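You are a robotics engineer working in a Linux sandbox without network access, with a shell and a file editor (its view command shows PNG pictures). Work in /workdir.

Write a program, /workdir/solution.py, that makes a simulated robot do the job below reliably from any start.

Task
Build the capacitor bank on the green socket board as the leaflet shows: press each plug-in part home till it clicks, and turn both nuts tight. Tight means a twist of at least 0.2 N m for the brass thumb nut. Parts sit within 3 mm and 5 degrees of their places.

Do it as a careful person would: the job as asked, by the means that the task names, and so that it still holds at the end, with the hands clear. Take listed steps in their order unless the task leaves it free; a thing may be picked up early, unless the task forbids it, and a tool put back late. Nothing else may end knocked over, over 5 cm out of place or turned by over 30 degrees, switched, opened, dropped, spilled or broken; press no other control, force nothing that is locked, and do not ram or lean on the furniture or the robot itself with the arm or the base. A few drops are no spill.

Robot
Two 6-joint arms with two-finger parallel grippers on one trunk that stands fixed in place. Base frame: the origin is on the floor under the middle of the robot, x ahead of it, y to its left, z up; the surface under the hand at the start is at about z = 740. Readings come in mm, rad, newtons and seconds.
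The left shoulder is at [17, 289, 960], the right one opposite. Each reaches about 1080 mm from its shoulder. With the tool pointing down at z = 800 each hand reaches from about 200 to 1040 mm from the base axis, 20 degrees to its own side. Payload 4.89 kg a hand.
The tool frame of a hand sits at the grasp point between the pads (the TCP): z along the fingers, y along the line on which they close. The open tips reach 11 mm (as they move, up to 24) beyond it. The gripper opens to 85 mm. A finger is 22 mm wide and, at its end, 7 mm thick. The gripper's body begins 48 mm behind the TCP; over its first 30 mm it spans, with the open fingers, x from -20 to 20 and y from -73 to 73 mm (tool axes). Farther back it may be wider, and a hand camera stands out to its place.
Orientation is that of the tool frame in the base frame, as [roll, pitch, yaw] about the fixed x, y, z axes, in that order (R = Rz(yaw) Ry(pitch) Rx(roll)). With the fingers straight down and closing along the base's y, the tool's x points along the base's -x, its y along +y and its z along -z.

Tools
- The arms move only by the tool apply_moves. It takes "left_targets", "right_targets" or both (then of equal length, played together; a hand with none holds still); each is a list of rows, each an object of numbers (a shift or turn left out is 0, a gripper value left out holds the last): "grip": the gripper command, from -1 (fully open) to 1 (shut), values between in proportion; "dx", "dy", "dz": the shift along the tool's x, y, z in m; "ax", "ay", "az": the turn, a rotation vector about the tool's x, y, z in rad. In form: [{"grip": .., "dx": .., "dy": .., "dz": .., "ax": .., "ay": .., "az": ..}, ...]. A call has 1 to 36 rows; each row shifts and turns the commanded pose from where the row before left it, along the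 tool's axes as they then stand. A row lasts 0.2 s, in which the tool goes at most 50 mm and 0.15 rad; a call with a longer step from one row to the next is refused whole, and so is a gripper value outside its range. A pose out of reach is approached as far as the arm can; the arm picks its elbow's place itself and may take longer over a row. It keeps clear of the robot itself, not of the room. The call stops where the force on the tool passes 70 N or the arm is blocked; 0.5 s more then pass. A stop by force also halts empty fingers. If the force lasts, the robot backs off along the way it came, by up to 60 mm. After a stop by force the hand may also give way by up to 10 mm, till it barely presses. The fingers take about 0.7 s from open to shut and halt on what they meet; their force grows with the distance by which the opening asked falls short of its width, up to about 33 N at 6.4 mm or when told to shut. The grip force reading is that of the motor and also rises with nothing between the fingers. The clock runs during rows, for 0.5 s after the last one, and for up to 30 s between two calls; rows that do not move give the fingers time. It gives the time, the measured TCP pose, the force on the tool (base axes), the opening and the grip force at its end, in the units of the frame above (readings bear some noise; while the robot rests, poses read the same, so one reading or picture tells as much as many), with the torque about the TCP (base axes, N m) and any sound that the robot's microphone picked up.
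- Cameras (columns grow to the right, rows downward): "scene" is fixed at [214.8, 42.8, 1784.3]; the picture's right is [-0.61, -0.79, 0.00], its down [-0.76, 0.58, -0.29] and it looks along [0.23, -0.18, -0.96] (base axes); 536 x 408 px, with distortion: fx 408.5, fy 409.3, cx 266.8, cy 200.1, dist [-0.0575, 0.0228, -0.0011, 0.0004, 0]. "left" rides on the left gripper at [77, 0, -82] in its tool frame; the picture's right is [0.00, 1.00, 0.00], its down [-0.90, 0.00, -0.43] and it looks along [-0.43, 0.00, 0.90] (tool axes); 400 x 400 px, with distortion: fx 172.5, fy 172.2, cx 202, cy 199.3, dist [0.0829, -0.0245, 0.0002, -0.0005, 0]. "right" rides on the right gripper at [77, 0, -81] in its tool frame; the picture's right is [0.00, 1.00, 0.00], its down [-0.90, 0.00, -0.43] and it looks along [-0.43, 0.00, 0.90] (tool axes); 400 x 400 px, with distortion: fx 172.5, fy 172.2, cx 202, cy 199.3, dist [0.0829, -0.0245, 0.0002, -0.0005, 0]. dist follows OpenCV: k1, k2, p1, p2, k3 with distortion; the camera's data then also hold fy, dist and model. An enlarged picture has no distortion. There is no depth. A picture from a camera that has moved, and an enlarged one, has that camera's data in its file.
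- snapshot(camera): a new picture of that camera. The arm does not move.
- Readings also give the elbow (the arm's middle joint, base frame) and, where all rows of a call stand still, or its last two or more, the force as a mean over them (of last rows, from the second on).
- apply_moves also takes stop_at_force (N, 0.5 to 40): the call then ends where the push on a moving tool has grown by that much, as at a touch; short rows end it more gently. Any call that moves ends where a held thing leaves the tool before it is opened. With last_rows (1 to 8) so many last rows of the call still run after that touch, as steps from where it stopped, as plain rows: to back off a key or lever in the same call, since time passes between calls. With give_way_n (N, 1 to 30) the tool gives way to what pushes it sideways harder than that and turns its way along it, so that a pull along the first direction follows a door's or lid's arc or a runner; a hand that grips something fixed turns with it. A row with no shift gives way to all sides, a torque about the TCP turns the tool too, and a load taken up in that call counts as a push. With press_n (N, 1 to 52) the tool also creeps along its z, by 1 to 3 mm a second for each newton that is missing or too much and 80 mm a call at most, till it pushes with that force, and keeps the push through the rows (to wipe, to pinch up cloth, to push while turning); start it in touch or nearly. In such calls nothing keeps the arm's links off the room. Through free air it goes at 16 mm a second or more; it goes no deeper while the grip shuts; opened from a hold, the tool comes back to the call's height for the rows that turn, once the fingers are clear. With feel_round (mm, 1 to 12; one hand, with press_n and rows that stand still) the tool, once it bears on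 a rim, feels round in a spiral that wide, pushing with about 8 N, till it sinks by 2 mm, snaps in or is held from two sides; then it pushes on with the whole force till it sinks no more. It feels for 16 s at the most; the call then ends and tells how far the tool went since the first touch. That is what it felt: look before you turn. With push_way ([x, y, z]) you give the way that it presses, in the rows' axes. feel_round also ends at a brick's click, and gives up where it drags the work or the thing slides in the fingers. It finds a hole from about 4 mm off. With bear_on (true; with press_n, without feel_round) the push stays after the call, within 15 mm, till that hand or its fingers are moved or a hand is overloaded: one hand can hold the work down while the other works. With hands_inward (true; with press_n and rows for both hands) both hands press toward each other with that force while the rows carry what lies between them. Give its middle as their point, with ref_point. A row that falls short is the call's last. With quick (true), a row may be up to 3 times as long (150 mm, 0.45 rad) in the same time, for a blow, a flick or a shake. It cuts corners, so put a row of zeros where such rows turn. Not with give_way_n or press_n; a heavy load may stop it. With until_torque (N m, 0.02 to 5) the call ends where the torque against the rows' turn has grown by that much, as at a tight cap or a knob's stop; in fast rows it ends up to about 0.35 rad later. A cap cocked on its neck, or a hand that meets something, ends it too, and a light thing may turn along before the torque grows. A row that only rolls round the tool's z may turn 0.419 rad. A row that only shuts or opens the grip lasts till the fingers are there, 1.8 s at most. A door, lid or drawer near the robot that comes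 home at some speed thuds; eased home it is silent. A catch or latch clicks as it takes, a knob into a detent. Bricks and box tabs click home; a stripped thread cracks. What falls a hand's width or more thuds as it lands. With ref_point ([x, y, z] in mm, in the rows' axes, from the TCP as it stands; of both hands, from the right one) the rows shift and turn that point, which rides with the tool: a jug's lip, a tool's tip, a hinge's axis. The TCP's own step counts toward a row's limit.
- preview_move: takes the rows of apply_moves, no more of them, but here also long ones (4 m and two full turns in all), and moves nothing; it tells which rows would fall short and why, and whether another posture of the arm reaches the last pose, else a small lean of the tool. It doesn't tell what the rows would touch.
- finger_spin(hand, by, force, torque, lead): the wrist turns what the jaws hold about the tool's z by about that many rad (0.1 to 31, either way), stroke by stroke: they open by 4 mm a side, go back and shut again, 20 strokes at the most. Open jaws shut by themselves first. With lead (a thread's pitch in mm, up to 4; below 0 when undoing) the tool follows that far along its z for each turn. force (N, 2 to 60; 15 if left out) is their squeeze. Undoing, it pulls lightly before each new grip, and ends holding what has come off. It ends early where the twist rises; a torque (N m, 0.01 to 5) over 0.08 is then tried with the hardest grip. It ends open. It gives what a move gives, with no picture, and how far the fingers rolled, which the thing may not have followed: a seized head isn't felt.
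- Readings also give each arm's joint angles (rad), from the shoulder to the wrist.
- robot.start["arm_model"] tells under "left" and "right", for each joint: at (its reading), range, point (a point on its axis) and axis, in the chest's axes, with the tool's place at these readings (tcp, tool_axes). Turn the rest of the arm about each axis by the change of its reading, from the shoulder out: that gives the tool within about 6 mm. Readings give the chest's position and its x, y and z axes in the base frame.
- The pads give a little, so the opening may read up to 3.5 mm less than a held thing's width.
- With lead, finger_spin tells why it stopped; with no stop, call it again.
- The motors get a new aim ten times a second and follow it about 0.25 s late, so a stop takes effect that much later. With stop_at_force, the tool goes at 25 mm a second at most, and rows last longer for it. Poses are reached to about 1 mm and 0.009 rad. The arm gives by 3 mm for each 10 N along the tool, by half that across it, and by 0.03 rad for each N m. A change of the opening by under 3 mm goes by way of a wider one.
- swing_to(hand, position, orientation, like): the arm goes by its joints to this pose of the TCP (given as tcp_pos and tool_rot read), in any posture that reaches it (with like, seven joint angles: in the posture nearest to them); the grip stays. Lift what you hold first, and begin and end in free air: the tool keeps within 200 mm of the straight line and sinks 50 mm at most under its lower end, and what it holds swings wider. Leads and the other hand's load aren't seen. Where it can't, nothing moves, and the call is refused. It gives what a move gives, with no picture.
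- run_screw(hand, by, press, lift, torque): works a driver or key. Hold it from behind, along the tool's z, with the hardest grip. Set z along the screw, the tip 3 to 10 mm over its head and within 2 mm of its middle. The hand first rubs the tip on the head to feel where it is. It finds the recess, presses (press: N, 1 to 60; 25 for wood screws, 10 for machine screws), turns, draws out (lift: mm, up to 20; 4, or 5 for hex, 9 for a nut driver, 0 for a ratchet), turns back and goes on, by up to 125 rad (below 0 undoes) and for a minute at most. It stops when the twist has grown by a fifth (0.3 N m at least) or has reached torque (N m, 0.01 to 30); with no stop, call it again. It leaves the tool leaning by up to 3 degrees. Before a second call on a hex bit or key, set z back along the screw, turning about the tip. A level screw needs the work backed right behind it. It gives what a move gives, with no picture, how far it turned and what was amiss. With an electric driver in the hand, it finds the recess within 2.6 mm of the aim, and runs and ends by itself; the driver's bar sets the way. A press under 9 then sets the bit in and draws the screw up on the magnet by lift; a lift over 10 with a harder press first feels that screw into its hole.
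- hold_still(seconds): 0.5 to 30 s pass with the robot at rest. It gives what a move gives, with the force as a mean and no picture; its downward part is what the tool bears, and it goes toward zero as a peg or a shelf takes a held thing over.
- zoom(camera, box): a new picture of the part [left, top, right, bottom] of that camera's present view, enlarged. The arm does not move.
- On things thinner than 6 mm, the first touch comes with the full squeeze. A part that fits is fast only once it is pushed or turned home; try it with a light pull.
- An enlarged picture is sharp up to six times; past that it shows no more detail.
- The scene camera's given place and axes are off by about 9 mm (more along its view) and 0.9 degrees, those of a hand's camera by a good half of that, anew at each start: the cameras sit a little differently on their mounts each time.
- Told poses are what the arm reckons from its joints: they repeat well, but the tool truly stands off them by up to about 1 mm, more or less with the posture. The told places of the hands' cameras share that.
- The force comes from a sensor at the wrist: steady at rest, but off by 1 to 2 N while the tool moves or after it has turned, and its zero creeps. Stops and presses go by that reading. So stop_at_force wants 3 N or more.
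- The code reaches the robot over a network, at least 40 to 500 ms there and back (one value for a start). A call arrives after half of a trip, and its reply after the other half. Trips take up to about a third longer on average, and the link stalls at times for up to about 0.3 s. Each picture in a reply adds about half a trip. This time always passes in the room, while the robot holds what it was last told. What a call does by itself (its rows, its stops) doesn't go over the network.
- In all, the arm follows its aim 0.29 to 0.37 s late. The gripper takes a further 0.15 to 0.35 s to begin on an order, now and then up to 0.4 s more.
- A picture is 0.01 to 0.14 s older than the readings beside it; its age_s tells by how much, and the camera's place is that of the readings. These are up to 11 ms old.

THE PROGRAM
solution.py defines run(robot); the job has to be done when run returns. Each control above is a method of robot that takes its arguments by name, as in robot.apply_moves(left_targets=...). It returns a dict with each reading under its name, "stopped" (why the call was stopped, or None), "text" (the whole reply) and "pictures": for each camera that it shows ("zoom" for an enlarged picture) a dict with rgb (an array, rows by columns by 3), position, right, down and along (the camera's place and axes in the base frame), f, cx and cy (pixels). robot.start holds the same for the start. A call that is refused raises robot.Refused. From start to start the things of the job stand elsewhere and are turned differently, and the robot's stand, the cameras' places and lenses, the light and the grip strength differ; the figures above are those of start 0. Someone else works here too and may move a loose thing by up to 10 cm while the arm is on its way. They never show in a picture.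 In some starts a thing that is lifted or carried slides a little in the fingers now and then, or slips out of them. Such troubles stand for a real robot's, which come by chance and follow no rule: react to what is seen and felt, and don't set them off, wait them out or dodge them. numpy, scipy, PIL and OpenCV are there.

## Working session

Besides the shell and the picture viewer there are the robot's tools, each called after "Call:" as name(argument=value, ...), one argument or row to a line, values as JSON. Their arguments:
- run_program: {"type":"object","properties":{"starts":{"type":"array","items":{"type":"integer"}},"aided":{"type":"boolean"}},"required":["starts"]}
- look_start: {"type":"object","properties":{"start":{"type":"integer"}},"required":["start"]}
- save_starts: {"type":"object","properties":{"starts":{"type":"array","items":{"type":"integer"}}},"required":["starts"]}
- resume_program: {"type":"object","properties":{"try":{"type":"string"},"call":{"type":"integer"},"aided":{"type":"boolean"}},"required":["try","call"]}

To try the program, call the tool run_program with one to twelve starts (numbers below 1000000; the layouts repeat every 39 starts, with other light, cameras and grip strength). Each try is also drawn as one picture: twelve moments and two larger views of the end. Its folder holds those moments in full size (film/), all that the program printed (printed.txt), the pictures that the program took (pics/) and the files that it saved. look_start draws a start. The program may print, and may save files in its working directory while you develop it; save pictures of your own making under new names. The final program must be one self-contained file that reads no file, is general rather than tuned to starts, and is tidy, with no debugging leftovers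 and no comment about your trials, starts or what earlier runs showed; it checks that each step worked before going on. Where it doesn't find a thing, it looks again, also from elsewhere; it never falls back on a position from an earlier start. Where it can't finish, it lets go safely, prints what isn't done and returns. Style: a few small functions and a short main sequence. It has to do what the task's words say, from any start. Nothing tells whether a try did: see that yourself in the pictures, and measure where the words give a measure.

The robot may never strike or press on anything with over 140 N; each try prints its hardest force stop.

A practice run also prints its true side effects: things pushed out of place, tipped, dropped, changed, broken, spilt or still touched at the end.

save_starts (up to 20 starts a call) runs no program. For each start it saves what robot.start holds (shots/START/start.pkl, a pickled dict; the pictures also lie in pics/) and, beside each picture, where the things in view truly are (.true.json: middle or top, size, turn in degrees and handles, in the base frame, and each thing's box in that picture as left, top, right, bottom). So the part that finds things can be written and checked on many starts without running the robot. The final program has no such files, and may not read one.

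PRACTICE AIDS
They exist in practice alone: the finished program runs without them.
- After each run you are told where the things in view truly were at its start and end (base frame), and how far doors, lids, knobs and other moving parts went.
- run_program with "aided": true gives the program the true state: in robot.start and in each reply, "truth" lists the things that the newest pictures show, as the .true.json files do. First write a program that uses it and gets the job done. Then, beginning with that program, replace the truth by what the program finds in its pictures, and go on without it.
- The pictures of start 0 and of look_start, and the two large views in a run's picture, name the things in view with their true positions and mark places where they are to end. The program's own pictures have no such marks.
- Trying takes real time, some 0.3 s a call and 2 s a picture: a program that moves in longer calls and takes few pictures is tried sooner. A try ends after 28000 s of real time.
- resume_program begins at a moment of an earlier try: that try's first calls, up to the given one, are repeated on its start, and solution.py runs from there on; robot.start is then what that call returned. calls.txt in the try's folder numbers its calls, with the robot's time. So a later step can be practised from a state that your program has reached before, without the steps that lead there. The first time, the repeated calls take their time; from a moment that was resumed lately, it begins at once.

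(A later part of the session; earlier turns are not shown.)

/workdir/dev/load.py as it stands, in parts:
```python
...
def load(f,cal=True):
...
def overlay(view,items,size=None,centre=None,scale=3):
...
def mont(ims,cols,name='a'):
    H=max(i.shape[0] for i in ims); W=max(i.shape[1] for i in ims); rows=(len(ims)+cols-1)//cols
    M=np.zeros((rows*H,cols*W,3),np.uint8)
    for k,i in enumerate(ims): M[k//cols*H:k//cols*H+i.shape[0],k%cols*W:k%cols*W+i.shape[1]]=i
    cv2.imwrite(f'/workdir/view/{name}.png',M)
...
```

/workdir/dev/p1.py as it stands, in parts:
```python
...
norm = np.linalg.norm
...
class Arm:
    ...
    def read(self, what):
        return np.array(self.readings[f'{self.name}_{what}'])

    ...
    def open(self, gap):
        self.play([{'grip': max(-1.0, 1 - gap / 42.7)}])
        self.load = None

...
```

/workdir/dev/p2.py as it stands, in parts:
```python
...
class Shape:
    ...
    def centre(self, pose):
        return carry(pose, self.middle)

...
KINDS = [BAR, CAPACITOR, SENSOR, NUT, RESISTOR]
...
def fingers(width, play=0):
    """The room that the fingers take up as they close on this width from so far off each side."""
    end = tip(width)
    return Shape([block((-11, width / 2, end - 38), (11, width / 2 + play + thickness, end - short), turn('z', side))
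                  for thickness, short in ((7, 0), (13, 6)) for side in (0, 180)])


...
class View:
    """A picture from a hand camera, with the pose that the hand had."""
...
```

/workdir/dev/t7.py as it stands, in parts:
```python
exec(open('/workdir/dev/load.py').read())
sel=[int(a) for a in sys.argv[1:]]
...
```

Call:
run_program(
  starts=[1,7],
  aided=true,
)

```text
start 1: the program ran to its end; ended at 563 s after 299 calls; force stops 0; side effects: bank capacitor3 is still touched; picture: runs/014_start1/film.png
truly, at the start (base frame, mm): red clamp bar middle [483.0, -78.0, 755.0], turned -81.0 degrees; yellow tank capacitor middle [363.0, 156.0, 750.0], turned 124.0 degrees; yellow tank capacitor middle [440.0, 64.0, 750.0], turned -93.0 degrees; yellow tank capacitor middle [354.0, 87.0, 750.0], turned -23.0 degrees; yellow tank capacitor middle [317.0, 199.0, 750.0], turned -72.0 degrees; yellow tank capacitor middle [732.0, 295.0, 750.0], turned -46.0 degrees; yellow tank capacitor middle [707.0, 142.0, 750.0], turned 165.0 degrees; blue current sensor middle [704.0, 13.0, 748.0], turned -177.0 degrees; white bleeder resistor middle [566.0, -261.0, 753.0], turned 141.0 degrees; brass thumb nut middle [782.0, -192.0, 749.0], turned -73.0 degrees; brass thumb nut middle [762.0, -260.0, 749.0], turned 77.0 degrees; antistatic pad middle [545.0, 208.0, 747.0], turned -90.0 degrees; antistatic pad middle [648.0, 210.0, 747.0], turned -94.0 degrees; socket board middle [600.0, -20.0, 778.0], turned -90.0 degrees; bar rest middle [483.0, -78.0, 745.0], turned -81.0 degrees; antistatic pad middle [652.0, -246.0, 747.0], turned -90.0 degrees
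truly, at the end (base frame, mm): red clamp bar middle [483.0, -78.0, 755.0], turned -81.0 degrees; yellow tank capacitor middle [363.0, 156.0, 750.0], turned 124.0 degrees; yellow tank capacitor middle [440.0, 64.0, 750.0], turned -93.0 degrees; yellow tank capacitor middle [354.0, 87.0, 750.0], turned -23.0 degrees; yellow tank capacitor middle [460.0, -400.0, 982.0], turned -169.0 degrees; yellow tank capacitor middle [620.0, 50.0, 775.0], turned -90.0 degrees; yellow tank capacitor middle [620.0, 23.0, 775.0], turned -90.0 degrees; blue current sensor middle [704.0, 13.0, 748.0], turned -177.0 degrees; white bleeder resistor middle [566.0, -261.0, 753.0], turned 141.0 degrees; brass thumb nut middle [782.0, -192.0, 749.0], turned -73.0 degrees; brass thumb nut middle [762.0, -260.0, 749.0], turned 77.0 degrees; yellow patch lead middle [526.0, -464.0, 743.0]; yellow patch plug middle [640.0, -431.0, 747.0], turned -90.0 degrees; orange patch lead middle [526.0, -582.0, 743.0]; antistatic pad middle [545.0, 208.0, 747.0], turned -90.0 degrees; yellow patch plug middle [640.0, -497.0, 747.0], turned -90.0 degrees
Trying again: the capacitor does not show clearly in the fingers.
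Trying again: the capacitor needs a better grip.
Trying again: the capacitor does not show clearly in the fingers.
Trying again: the capacitor does not show clearly in the fingers.
Trying again: the capacitor does not show clearly in the fingers.
Trying again: the capacitor does not show clearly in the fingers.
Stopped: the right hand cannot reach [ 396. -109.  941.].
Not fitted: capacitor, capacitor, capacitor, capacitor, sensor, resistor, clamp bar, thumb nut, thumb nut

start 7: the program ran to its end; ended at 1092 s after 521 calls; force stops 0; side effects: none; picture: runs/014_start7/film.png
truly, at the start (base frame, mm): red clamp bar middle [591.0, 71.0, 755.0], turned -91.0 degrees; yellow tank capacitor middle [489.0, 134.0, 750.0], turned 146.0 degrees; yellow tank capacitor middle [445.0, 73.0, 750.0], turned 157.0 degrees; yellow tank capacitor middle [833.0, 272.0, 750.0], turned 0.0 degrees; yellow tank capacitor middle [832.0, 318.0, 750.0], turned -178.0 degrees; yellow tank capacitor middle [724.0, 355.0, 767.0], turned -45.0 degrees; yellow tank capacitor middle [827.0, 180.0, 750.0], turned -175.0 degrees; blue current sensor middle [834.0, -79.0, 748.0], turned -140.0 degrees; white bleeder resistor middle [660.0, -105.0, 753.0], turned 112.0 degrees; brass thumb nut middle [825.0, -131.0, 749.0], turned 6.0 degrees; brass thumb nut middle [744.0, -286.0, 749.0], turned 103.0 degrees; antistatic pad middle [752.0, -146.0, 747.0], turned -90.0 degrees; antistatic pad middle [645.0, 308.0, 747.0], turned -90.0 degrees; antistatic pad middle [747.0, 316.0, 747.0], turned -91.0 degrees; yellow patch lead middle [626.0, -364.0, 743.0]; yellow patch plug middle [741.0, -331.0, 747.0], turned -90.0 degrees
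truly, at the end (base frame, mm): red clamp bar middle [591.0, 71.0, 755.0], turned -91.0 degrees; yellow tank capacitor middle [720.0, 10.0, 775.0], turned 90.0 degrees; yellow tank capacitor middle [720.0, 94.0, 775.0], turned 90.0 degrees; yellow tank capacitor middle [720.0, 38.0, 775.0], turned 90.0 degrees; yellow tank capacitor middle [720.0, 66.0, 775.0], turned 90.0 degrees; yellow tank capacitor middle [720.0, 151.0, 775.0], turned -90.0 degrees; yellow tank capacitor middle [720.0, 122.0, 775.0], turned -90.0 degrees; blue current sensor middle [662.0, 132.0, 776.0], turned -90.0 degrees; white bleeder resistor middle [529.0, 48.0, 747.0], turned 90.0 degrees; brass thumb nut middle [825.0, -131.0, 749.0], turned 6.0 degrees; brass thumb nut middle [744.0, -286.0, 749.0], turned 103.0 degrees; yellow patch lead middle [626.0, -364.0, 743.0]; orange patch lead middle [626.0, -482.0, 743.0]; antistatic pad middle [645.0, 308.0, 747.0], turned -90.0 degrees; yellow patch plug middle [741.0, -397.0, 747.0], turned -90.0 degrees; orange patch plug middle [741.0, -449.0, 747.0], turned -90.0 degrees
Trying again: the capacitor is no longer where it was.
Trying again: a capacitor was hemmed in and had to be drawn clear.
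Trying again: no capacitor could be lifted.
Trying again: no sensor could be lifted.
Trying again: the resistor does not show clearly in the fingers.
Trying again: the resistor does not show clearly in the fingers.
Trying again: the resistor does not show clearly in the fingers.
Trying again: the resistor does not show clearly in the fingers.
Trying again: the resistor is no longer where it was.
Trying again: the resistor is no longer where it was.
Trying again: the resistor is no longer where it was.
Trying again: the resistor is no longer where it was.
Stopped: the resistor could not be fitted.
Not fitted: resistor, clamp bar, thumb nut, thumb nut
```

```bash
cd /workdir; cut -c1-230 runs/014_start1/log.txt | head -75
```

```text
   58 #36 STOCK board [599.9 -20.6 761.9] leaflet [765.9  59.4] [('bar', 483, -80, 0.99), ('cap', 735, 296, 1.0), ('cap', 359, 157, 0.98), ('cap', 439, 59, 0.97), ('cap', 350, 87, 0.96), ('cap', 318, 194, 0.96), ('cap', 702, 142, 
   78 #41  inspect capacitor [735.4 295.9 748.3] 1.00 [([736.0, 296.0, 750.0], 0.98, 'err [ 0.5 -0.2 -0.5] tilt 90.0/90')]
   78 #41 PICK capacitor [736.4 295.6 749.5] sc 0.98 l w42 lean90.0 u-15.0 d7.0 a168 tilt 0 play 5 c5.1 -> w42 lean0.0 u0.0 d0.0 a256
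   88 #46   pick_up ag 0.69 moved [0.  0.1 0.1] 0.1 err [ 0.5 -0.1 -0.4] tilt 89.9/90
   97 #51  measure l 1 w42 lean91.9 u-18.5 d4.5 a100 moved [-3.5 -0.   2.5] 1.9 ag 0.72 gap 42.0 err [ 3.4  0.5 -2.4] tilt 91.7/90
  110 #58  measure l 2 w42 lean90.1 u-17.0 d6.9 a140 moved [ 1.5  0.  -2.4] -1.8 ag 0.48 gap 42.0 err [ 0.2 -1.6  1.6] tilt 44.4/44
  120 #65 TROUBLE in measure the capacitor does not show clearly in the fingers
  132 #68   CALL apply_moves r {'stop_at_force': 4} stop: stopped in row 21 (right hand): the force on the tool changed by as much as was asked; the commanded pose now lies on the row's line, as far along as the tool got heard: No
  135 #70  done lay_aside
  142 #75  inspect capacitor [395.9 -86.6 764. ] 1.00 [([396.0, -116.0, 750.0], 0.99, 'err [ 0.3 -0.4 -0.3] tilt 90.0/90')]
  142 #75 PICK capacitor [ 396.3 -116.4  749.7] sc 0.99 r w42 lean90.0 u15.0 d5.0 a144 tilt 0 play 7 c4.9 -> w42 lean0.0 u0.0 d0.0 a256
  151 #79   pick_up ag 0.75 moved [-0.1  0.1  0.1] 0.3 err [ 0.2 -0.2 -0.3] tilt 89.8/90
  160 #84  measure r 1 w42 lean90.8 u13.2 d2.2 a140 moved [-1.8 -0.   2.8] -0.8 ag 0.95 gap 42.0 err [-0.1  1.3 -2.8] tilt 90.8/90
  174 #91  measure r 2 w42 lean88.7 u16.0 d5.8 a156 moved [ 2.8  0.  -3.5] 2.1 ag 0.64 gap 42.0 err [-0.4  0.6  0.7] tilt 43.4/44
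  184 #98  measure l 2 w42 lean0.4 u-0.2 d-4.0 a200 moved [-0.2  0.   1. ] -0.4 ag 0.65 gap 42.0 err [-0.5 -0.1  1.5] tilt 43.8/44
  190 #100  done hand_over
  193 #102  measure l 1 w42 lean0.1 u-1.8 d-7.3 a120 moved [-1.6 -0.   3.3] 0.5 ag 0.71 gap 42.0 err [ 0.  -2.7 -2. ] tilt 0.4/1
  202 #105   CALL apply_moves l {'press_n': 16, 'feel_round': 4} stop: stopped in row 2 (left hand): it sank and bears again, or is held from two sides; the commanded pose is now the measured one heard: snap tcp [619.9, 50.0, 805.
  202 #105  set_in True at [-0.4 -1.2 -1.7]
  205 #108   let_go ag 0.81 moved [-0.2 -0.2 -0. ] 0.2 err [-0.2 -0.8 -1.2] tilt 0.2/1
  213 #114  inspect capacitor [701.8 142.4 750.8] 0.94 [([703.0, 142.0, 749.0], 0.89, 'err [-0.2 -1.  -0.9] tilt 90.0/90')]
  213 #114 PICK capacitor [703.  142.1 749.1] sc 0.89 l w42 lean90.0 u8.0 d7.0 a268 tilt 0 play 5 c6.6 -> w42 lean0.0 u0.0 d-9.0 a72
  223 #119   pick_up ag 0.74 moved [0.1 0.2 0. ] 0.1 err [-0.1 -0.8 -0.9] tilt 89.9/90
  232 #124  measure l 1 w42 lean87.5 u6.8 d5.7 a280 moved [-1.2  0.   1.3] 2.5 ag 0.89 gap 42.0 err [ 2.2 -0.6 -1.9] tilt 87.2/90
  244 #131  measure l 2 w42 lean86.3 u7.8 d7.0 a280 moved [ 1.1  0.  -1.3] 1.2 ag 0.82 gap 42.0 err [-0.3 -0.7 -1.3] tilt 42.6/47
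  255 #138  measure r 2 w42 lean5.6 u-1.7 d-8.7 a108 moved [-1.7 -0.  -0.3] -5.6 ag 0.72 gap 42.0 err [-0.3  0.1 -0. ] tilt 48.1/47
  261 #140  done hand_over
  264 #142  measure r 1 w42 lean1.1 u-5.6 d-14.1 a0 moved [-3.9  0.   5.4] 4.4 ag 0.87 gap 42.0 err [-0.5  3.5 -5.7] tilt 4.7/2
  264 #142  set_in False at [-0.5  1.1 74.5]
  264 #142 TROUBLE in attempt the capacitor needs a better grip
  274 #146   CALL apply_moves r {'stop_at_force': 4} stop: stopped in row 21 (right hand): the force on the tool changed by as much as was asked; the commanded pose now lies on the row's line, as far along as the tool got heard: N
  277 #148  done lay_aside
  284 #153  inspect capacitor [395.9 -86.6 764. ] 1.00 [([396.0, -119.0, 749.0], 0.99, 'err [ 0.1 -0.5 -1. ] tilt 90.0/90')]
  284 #153 PICK capacitor [ 396.  -119.5  749. ] sc 0.99 r w42 lean90.0 u15.0 d3.0 a120 tilt 0 play 7 c5.2 -> w42 lean0.0 u0.0 d0.0 a256
  293 #157   pick_up ag 0.75 moved [-0.1  0.2  0.3] 0.1 err [-0.1 -0.3 -0.7] tilt 89.9/90
  302 #162  measure r 1 w42 lean90.9 u13.5 d1.2 a140 moved [-1.5  0.   1.8] -0.9 ag 0.96 gap 42.0 err [ 0.4  0.7 -1.4] tilt 90.5/90
  318 #169  measure r 2 w42 lean89.3 u15.6 d3.8 a144 moved [ 2.1 -0.  -2.6] 1.6 ag 0.68 gap 42.0 err [0.2 0.7 1. ] tilt 43.8/45
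  328 #176  measure l 2 w42 lean1.1 u-0.5 d-3.4 a200 moved [-0.5  0.   0.4] -1.1 ag 0.61 gap 42.0 err [-0.1  0.2  0.8] tilt 44.3/45
  334 #178  done hand_over
  336 #180  measure l 1 w42 lean0.6 u-2.1 d-6.7 a152 moved [-1.6 -0.   3.4] 0.5 ag 0.71 gap 42.0 err [-0.2 -2.8 -1.8] tilt 0.4/1
  346 #183   CALL apply_moves l {'press_n': 16, 'feel_round': 4} stop: stopped in row 2 (left hand): it sank and bears again, or is held from two sides; the commanded pose is now the measured one heard: snap tcp [619.9, 22.7, 805.
  346 #183  set_in True at [-0.1 -0.6 -1.5]
  349 #186   let_go ag 0.72 moved [-0.   0.1 -0.7] 0.2 err [ 0.  -1.5 -1.9] tilt 0.2/2
  357 #192  inspect capacitor [317.9 194.1 745.9] 0.96 [([319.0, 194.0, 749.0], 0.94, 'err [ 0.3 -1.  -1.2] tilt 90.0/90')]
  357 #192 PICK capacitor [319.1 194.4 748.8] sc 0.94 l w42 lean90.0 u-15.0 d5.0 a144 tilt 0 play 7 c4.9 -> w42 lean0.0 u0.0 d0.0 a256
  367 #196   pick_up ag 0.67 moved [0.2 0.  0. ] 0.1 err [ 0.5 -1.  -1.2] tilt 90.1/90
  376 #201  measure l 1 w42 lean90.3 u-18.2 d2.2 a80 moved [-3.2 -0.   2.8] 0.3 ag 0.47 gap 42.0 err [ 1.5 -3.8 -3.4] tilt 90.6/90
  387 #208  measure l 2 w42 lean90.3 u-15.8 d5.5 a168 moved [ 2.5  0.  -3.3] 0.1 ag 0.46 gap 42.0 err [-0.3 -1.9  0.7] tilt 45.0/44
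  397 #215 TROUBLE in measure the capacitor does not show clearly in the fingers
  410 #218   CALL apply_moves r {'stop_at_force': 4} stop: stopped in row 21 (right hand): the force on the tool changed by as much as was asked; the commanded pose now lies on the row's line, as far along as the tool got heard: N
  413 #220  done lay_aside
  419 #225  inspect capacitor [395.9 -86.6 764. ] 1.00 [([396.0, -56.0, 749.0], 0.96, 'err [ 0.2  0.4 -0.7] tilt 90.0/90')]
  419 #225 PICK capacitor [396.2 -55.6 749.3] sc 0.96 r w42 lean90.0 u-15.0 d3.0 a120 tilt 0 play 7 c5.2 -> w42 lean0.0 u0.0 d0.0 a256
  429 #229   pick_up ag 0.78 moved [-0.2  0.1 -0. ] 0.2 err [ 0.   0.5 -0.7] tilt 89.9/90
  438 #234  measure r 1 w42 lean91.9 u-17.7 d1.7 a96 moved [-2.7 -0.   1.3] 1.9 ag 0.83 gap 42.0 err [ 0.3  2.4 -1.6] tilt 91.8/90
  449 #241 TROUBLE in measure the capacitor does not show clearly in the fingers
  461 #244   CALL apply_moves r {'stop_at_force': 4} stop: stopped in row 21 (right hand): the force on the tool changed by as much as was asked; the commanded pose now lies on the row's line, as far along as the tool got heard: N
  465 #246  done lay_aside
  471 #251  inspect capacitor [395.9 -86.6 750. ] 1.00 [([396.0, -89.0, 750.0], 0.97, 'err [ 0.5  0.6 -0.1] tilt 90.0/90')]
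  471 #251 PICK capacitor [396.5 -89.4 749.9] sc 0.97 r w42 lean90.0 u-15.0 d5.0 a144 tilt 0 play 7 c4.9 -> w42 lean0.0 u0.0 d0.0 a256
  480 #255   pick_up ag 0.78 moved [-0.   0.1 -0.1] 0.2 err [ 0.5  0.6 -0.3] tilt 90.1/90
  489 #260  measure r 1 w42 lean92.0 u-17.3 d3.6 a120 moved [-2.3 -0.   1.4] 2.0 ag 0.83 gap 42.0 err [-0.5  2.8 -1.6] tilt 92.1/90
  499 #267 TROUBLE in measure the capacitor does not show clearly in the fingers
  512 #270   CALL apply_moves r {'stop_at_force': 4} stop: stopped in row 21 (right hand): the force on the tool changed by as much as was asked; the commanded pose now lies on the row's line, as far along as the tool got heard: N
  515 #272  done lay_aside
  523 #278  inspect capacitor [395.9 -86.6 750. ] 1.00 [([396.0, -89.0, 750.0], 0.96, 'err [-0.3 -0.2  0.3] tilt 90.0/90')]
  523 #278 PICK capacitor [395.7 -89.2 750.3] sc 0.96 r w42 lean90.0 u-15.0 d3.0 a120 tilt 0 play 7 c5.2 -> w42 lean0.0 u0.0 d0.0 a256
  533 #283   pick_up ag 0.77 moved [-0.1  0.  -0.4] 0.2 err [-0.3 -0.2 -0. ] tilt 90.1/90
  542 #288  measure r 1 w42 lean89.3 u-17.6 d0.3 a80 moved [-2.6 -0.   2.7] -0.7 ag 0.87 gap 42.0 err [-0.3  3.4 -2.5] tilt 89.0/90
  552 #295 TROUBLE in measure the capacitor does not show clearly in the fingers
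  558 #297 TROUBLE in lay_aside the right hand cannot reach [ 396. -109.  941.]
  563 #299 END real 756
```

```bash
cd /workdir; cat >> dev/load.py <<'E'
KK={k.name:k for k in KINDS}
class FakeArm:
    def __init__(s,d): s.told=d['camera']; s.offset=np.zeros(3); s.mount=np.eye(4); s.table_tint=d['tint']; s.name=d['arm']
def mviews(m):
    V=[]
    for d in m['views']:
        v=View(FakeArm(d),d['pic']); v.in_front=[(fingers(w),p) for w,p in d['front']]; v.tool=d['tool']; V.append(v)
    return V
def mload(run): return pickle.load(open(glob.glob(f'/workdir/runs/{run}*/m.pkl')[0],'rb'))
def mtruth(m,pose=None):
    kind=KK[m['kind']]; tr=m['truth']; tr=tr['things'] if isinstance(tr,dict) else tr
    c=kind.whole.centre(m['pose'] if pose is None else pose); T=[t for t in tr or [] if kind.name in t['name'] and norm(t['centre']-c)<25]
    return min(T,key=lambda t:norm(t['centre']-c)) if T else None
E
cat > dev/s.py <<'E'
# usage: s.py run cols size t1 t2 ... : overlays of kept fits at those times
exec(open('/workdir/dev/load.py').read())
cols=int(sys.argv[1]); sc=float(sys.argv[2]); ims=[]
for a in sys.argv[3:]:
    if '_' in a: M=mload(a); continue
    m=min(M,key=lambda m:abs(m['t']-float(a)))
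    for v in mviews(m):
        im=overlay(v,[(KK[m['kind']],m['pose'])],scale=2); im=cv2.resize(im,None,fx=sc/2,fy=sc/2,interpolation=cv2.INTER_AREA)
        ims.append(cv2.putText(im,'%s %.0f'%(m['tag'],m['t']),(3,14),0,.5,(0,0,255),1))
mont(ims,cols)
E
python dev/s.py 4 1.2 014_start1 97 110 120 160 193 264; grep -E "resistor|TROUBLE" runs/014_start7/log.txt | cut -c1-200 | head -12
```

```text
  319 #149 TROUBLE in pick_up the capacitor is no longer where it was
  367 #172 TROUBLE in choose a capacitor was hemmed in and had to be drawn clear
  551 #266 TROUBLE in choose no capacitor could be lifted
  661 #320 TROUBLE in choose no sensor could be lifted
  776 #365  inspect resistor [659.8 -99.2 748.9] 0.93 [([660.0, -105.0, 758.0], 0.98, 'err [-0.   0.2  1.1] tilt 0.0/0')]
  776 #365 PICK resistor [ 660.  -104.8  758.1] sc 0.98 r w14 lean0.0 u0.0 d7.0 a308 tilt 0 play 7 c1.9 -> direct
  801 #378 TROUBLE in measure the resistor does not show clearly in the fingers
  824 #388  inspect resistor [507.8  46.4 757. ] 1.00 [([482.0, 49.0, 747.0], 0.98, 'err [-0.2 -0.4 -0.1] tilt 90.0/90')]
  824 #388 PICK resistor [481.8  48.6 746.9] sc 0.98 l w48 lean90.0 u0.0 d3.0 a144 tilt 0 play 7 c4.0 -> w14 lean0.0 u0.0 d7.0 a308
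  881 #416 TROUBLE in measure the resistor does not show clearly in the fingers
  904 #426  inspect resistor [507.8  46.4 757. ] 1.00 [([482.0, 46.0, 748.0], 0.98, 'err [-0.5 -0.7  1.5] tilt 90.0/90')]
  904 #426 PICK resistor [482.5  46.3 748.5] sc 0.98 l w48 lean90.0 u0.0 d5.0 a180 tilt 0 play 7 c3.7 -> w14 lean0.0 u0.0 d7.0 a308
```

View /workdir/view/a.png

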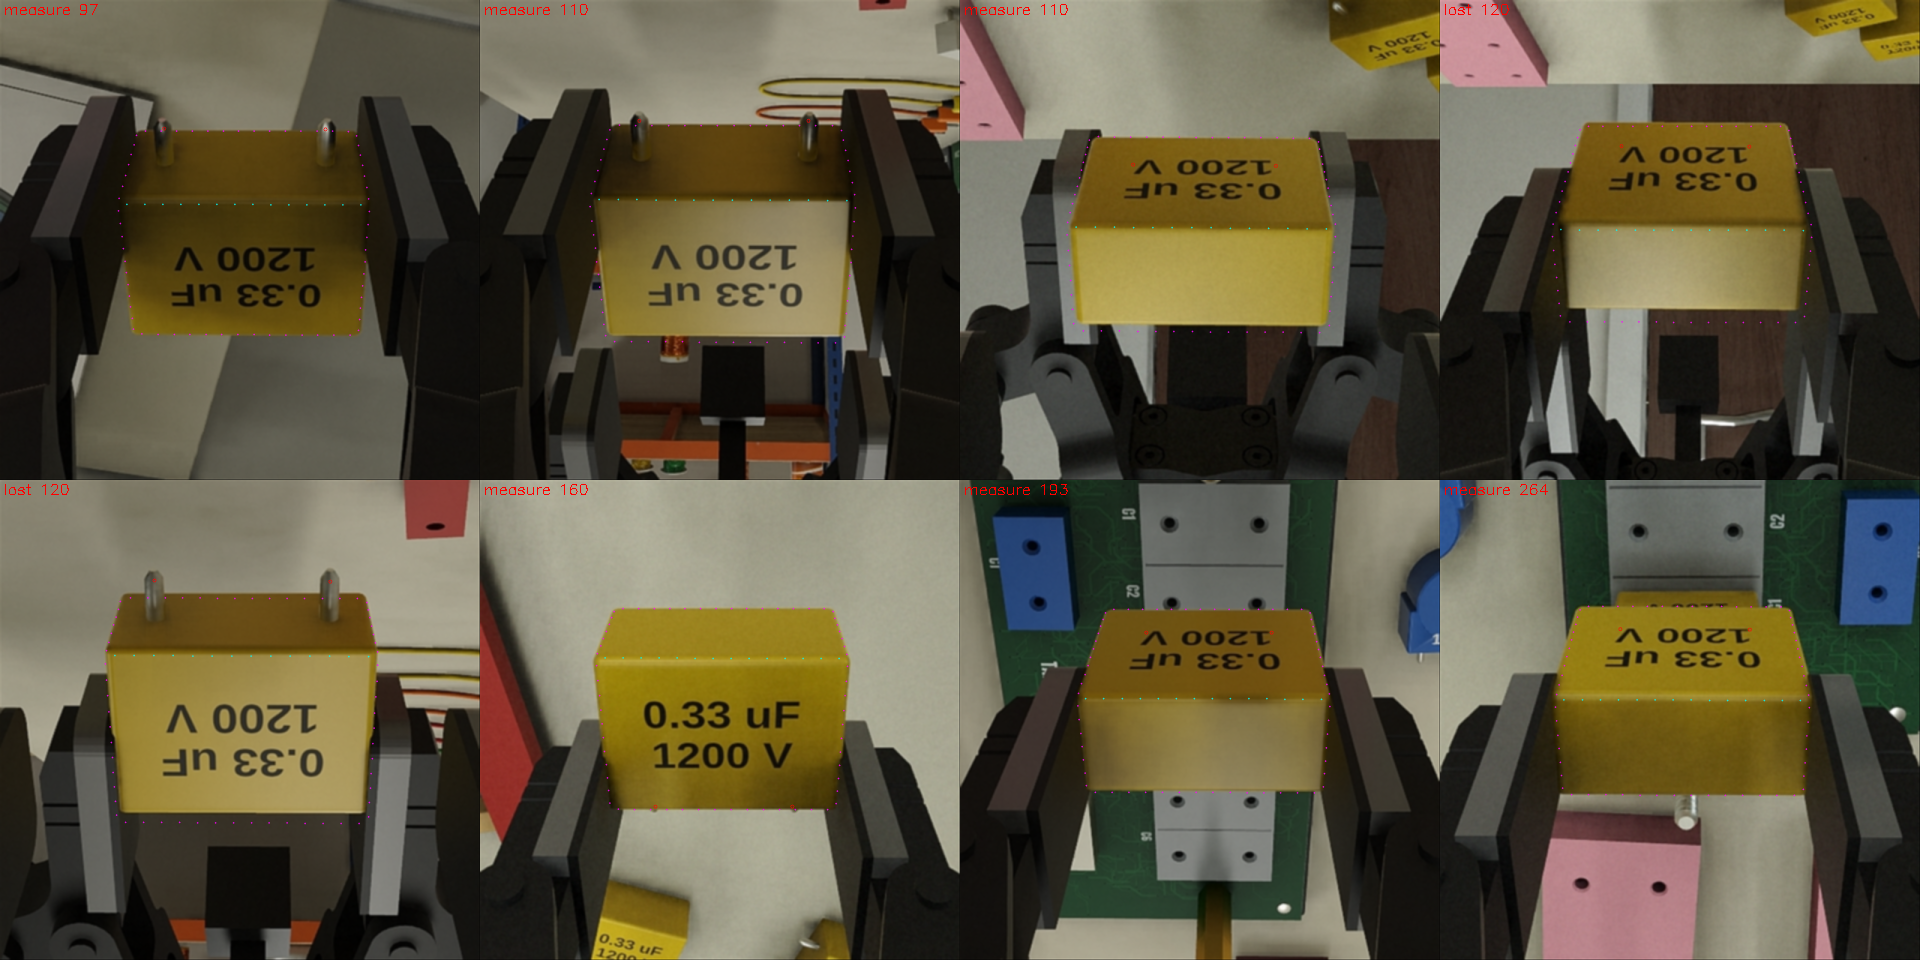

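```bash
cd /workdir; awk '$1>=300 && $1<=375 || $1>=540 && $1<=560 || $1>=640 && $1<=900' runs/014_start7/log.txt | cut -c1-190 | sed 's/stopped in row.*heard/heard/' | grep -v "done\|STOCK"
```

```text
  307 #144  inspect capacitor [492.8 131.8 750.1] 0.96 [([493.0, 132.0, 751.0], 0.91, 'err [ 0.2 -0.   0.8] tilt 90.0/90')]
  307 #144 PICK capacitor [492.6 131.8 750.8] sc 0.91 l w42 lean90.0 u-15.0 d7.0 a168 tilt 0 play 7 c4.6 -> w42 lean0.0 u0.0 d0.0 a256
  319 #149   pick_up ag 0.00 moved [-0.  0. -0.] 0.1 
  319 #149 TROUBLE in pick_up the capacitor is no longer where it was
  327 #155  inspect capacitor [492.6 131.8 750.8] 0.91 []
  336 #160  inspect capacitor [837.1 270.5 748.5] 0.99 [([837.0, 318.0, 750.0], 0.88, 'err [0.5 0.1 0.3] tilt 90.0/90'), ([837.0, 271.0, 751.0], 0.85, 'err [-0.2 -0.6  0.5] tilt 90.0/90')]
  345 #165  inspect capacitor [837.6 318.1 743.8] 0.99 [([837.0, 318.0, 749.0], 0.93, 'err [ 1.  -0.6 -1.1] tilt 90.0/90'), ([837.0, 270.0, 748.0], 0.86, 'err [ 0.3 -1.9 -1.7] tilt 90.0/90')
  358 #169   CALL apply_moves l {'stop_at_force': 4} stop: stopped in row 17 (left hand): the force on the tool changed by as much as was asked; the commanded pose now lies on the row's line
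  367 #172 TROUBLE in choose a capacitor was hemmed in and had to be drawn clear
  374 #177  inspect capacitor [837.  317.5 748.9] 0.93 [([808.0, 344.0, 751.0], 0.98, 'err [ 0.7 -0.6  0.7] tilt 90.0/90'), ([837.0, 271.0, 751.0], 0.89, 'err [ 0.2 -0.8  0.8] tilt 90.0/90')
  374 #177 PICK capacitor [807.7 343.6 750.7] sc 0.98 l w42 lean75.0 u-15.0 d10.0 a192 tilt 15 play 7 c5.5 -> w42 lean0.0 u0.0 d-3.0 a180
  551 #266 TROUBLE in choose no capacitor could be lifted
  661 #320 TROUBLE in choose no sensor could be lifted
  680 #325  inspect sensor [837.5 -83.1 750. ] 0.84 [([837.0, -82.0, 748.0], 0.93, 'err [ 0.3 -0.2  0.4] tilt 90.0/90')]
  680 #325 PICK sensor [836.9 -82.3 748.4] sc 0.93 r w34 lean90.0 u15.0 d3.0 a108 tilt 0 play 5 c5.4 -> w16 lean0.0 u0.0 d13.0 a584
  694 #330   pick_up ag 0.68 moved [ 0.   0.  -0.3] 0.1 err [ 0.4 -0.2  0.2] tilt 89.9/90
  704 #335  measure r 1 w34 lean90.5 u12.4 d-0.3 a96 moved [-2.6 -0.   3.3] -0.5 ag 0.73 gap 34.0 err [-1.5  1.7 -2.1] tilt 90.3/90
  723 #342  measure r 2 w34 lean89.6 u14.6 d2.1 a112 moved [ 2.1  0.  -2.4] 0.9 ag 0.89 gap 34.0 err [-0.1 -0.   0.4] tilt 23.9/25
  735 #349  measure l 2 w16 lean0.9 u0.1 d13.1 a584 moved [ 0.1  0.  -0.1] -0.9 ag 0.47 gap 16.3 err [-0.2  0.6  0. ] tilt 23.9/24
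  750 #353  measure l 1 w16 lean3.5 u-0.0 d14.2 a604 moved [-0.2  0.  -1.1] 4.4 ag 0.77 gap 16.3 err [-0.1  0.1  1.4] tilt 4.2/1
  760 #356   CALL apply_moves l {'press_n': 16, 'feel_round': 4} stop: stopped in row 2 (left hand): it sank and bears again, or is held from two sides; the commanded pose is now the measure
  760 #356  set_in True at [ 0.  -0.1  1.5]
  764 #359   let_go ag 0.65 moved [-0.2  0.1  0.2] 0.2 err [-0.3  0.5 -0.7] tilt 0.1/0
  776 #365  inspect resistor [659.8 -99.2 748.9] 0.93 [([660.0, -105.0, 758.0], 0.98, 'err [-0.   0.2  1.1] tilt 0.0/0')]
  776 #365 PICK resistor [ 660.  -104.8  758.1] sc 0.98 r w14 lean0.0 u0.0 d7.0 a308 tilt 0 play 7 c1.9 -> direct
  787 #370   pick_up ag 0.90 moved [ 0.   0.3 -0.5] 0.1 err [-0.   0.4  0.6] tilt 0.0/0
  797 #375  measure r 1 w14 lean1.0 u-1.0 d4.4 a264 moved [-1.   0.   2.6] -1.0 ag 0.77 gap 14.1 err [ 0.8 -1.9 -1.5] tilt 1.2/1
  801 #378 TROUBLE in measure the resistor does not show clearly in the fingers
  811 #381   CALL apply_moves r {'stop_at_force': 4} stop: stopped in row 21 (right hand): the force on the tool changed by as much as was asked; the commanded pose now lies on the row's lin
  824 #388  inspect resistor [507.8  46.4 757. ] 1.00 [([482.0, 49.0, 747.0], 0.98, 'err [-0.2 -0.4 -0.1] tilt 90.0/90')]
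  824 #388 PICK resistor [481.8  48.6 746.9] sc 0.98 l w48 lean90.0 u0.0 d3.0 a144 tilt 0 play 7 c4.0 -> w14 lean0.0 u0.0 d7.0 a308
  834 #393   pick_up ag 0.70 moved [0.  0.2 0.1] 0.1 err [-0.2 -0.2 -0.1] tilt 90.1/90
  845 #398  measure l 1 w48 lean89.7 u-2.2 d1.4 a108 moved [-2.2  0.   1.6] 0.3 ag 0.76 gap 48.1 err [ 1.7  0.1 -2.4] tilt 89.7/90
  858 #405  measure l 2 w48 lean87.6 u-0.9 d3.0 a144 moved [ 1.4  0.  -1.6] 2.1 ag 0.91 gap 48.1 err [ 0.2 -0.3 -1.3] tilt 42.9/45
  870 #412  measure r 2 w14 lean0.3 u0.1 d7.6 a308 moved [ 0.1 -0.  -0.6] -0.3 ag 0.62 gap 14.1 err [ 0.4  0.5 -0.3] tilt 42.7/44
  881 #416 TROUBLE in measure the resistor does not show clearly in the fingers
  890 #419   CALL apply_moves r {'stop_at_force': 4} stop: stopped in row 21 (right hand): the force on the tool changed by as much as was asked; the commanded pose now lies on the row's lin
```

```bash
cd /workdir; python dev/s.py 6 0.8 014_start7 319 704 723 735 750 797 801 845 870 881 764 694 787 | tail -1; grep "lost\|pick_up ag" runs/014_start7/log.txt | tail -4 | cut -c1-120
```

```text
 1040 #491   pick_up ag 0.49 moved [ 0.   0.2 -0.1] 0.2 err [ 0.3 -0.9  0.2] tilt 89.8/90
 1055 #500   pick_up ag 0.49 moved [-0.  -0.1 -1.1] 0.1 err [ 0.3 -0.5  0.6] tilt 89.9/90
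 1071 #510   pick_up ag 0.47 moved [-0.1 -0.1 -1.2] 0.1 err [ 0.2 -0.4  0.6] tilt 90.0/90
 1086 #519   pick_up ag 0.41 moved [-0.   0.2  0. ] 0.1 err [ 0.1 -0.4  0.5] tilt 89.9/90
```

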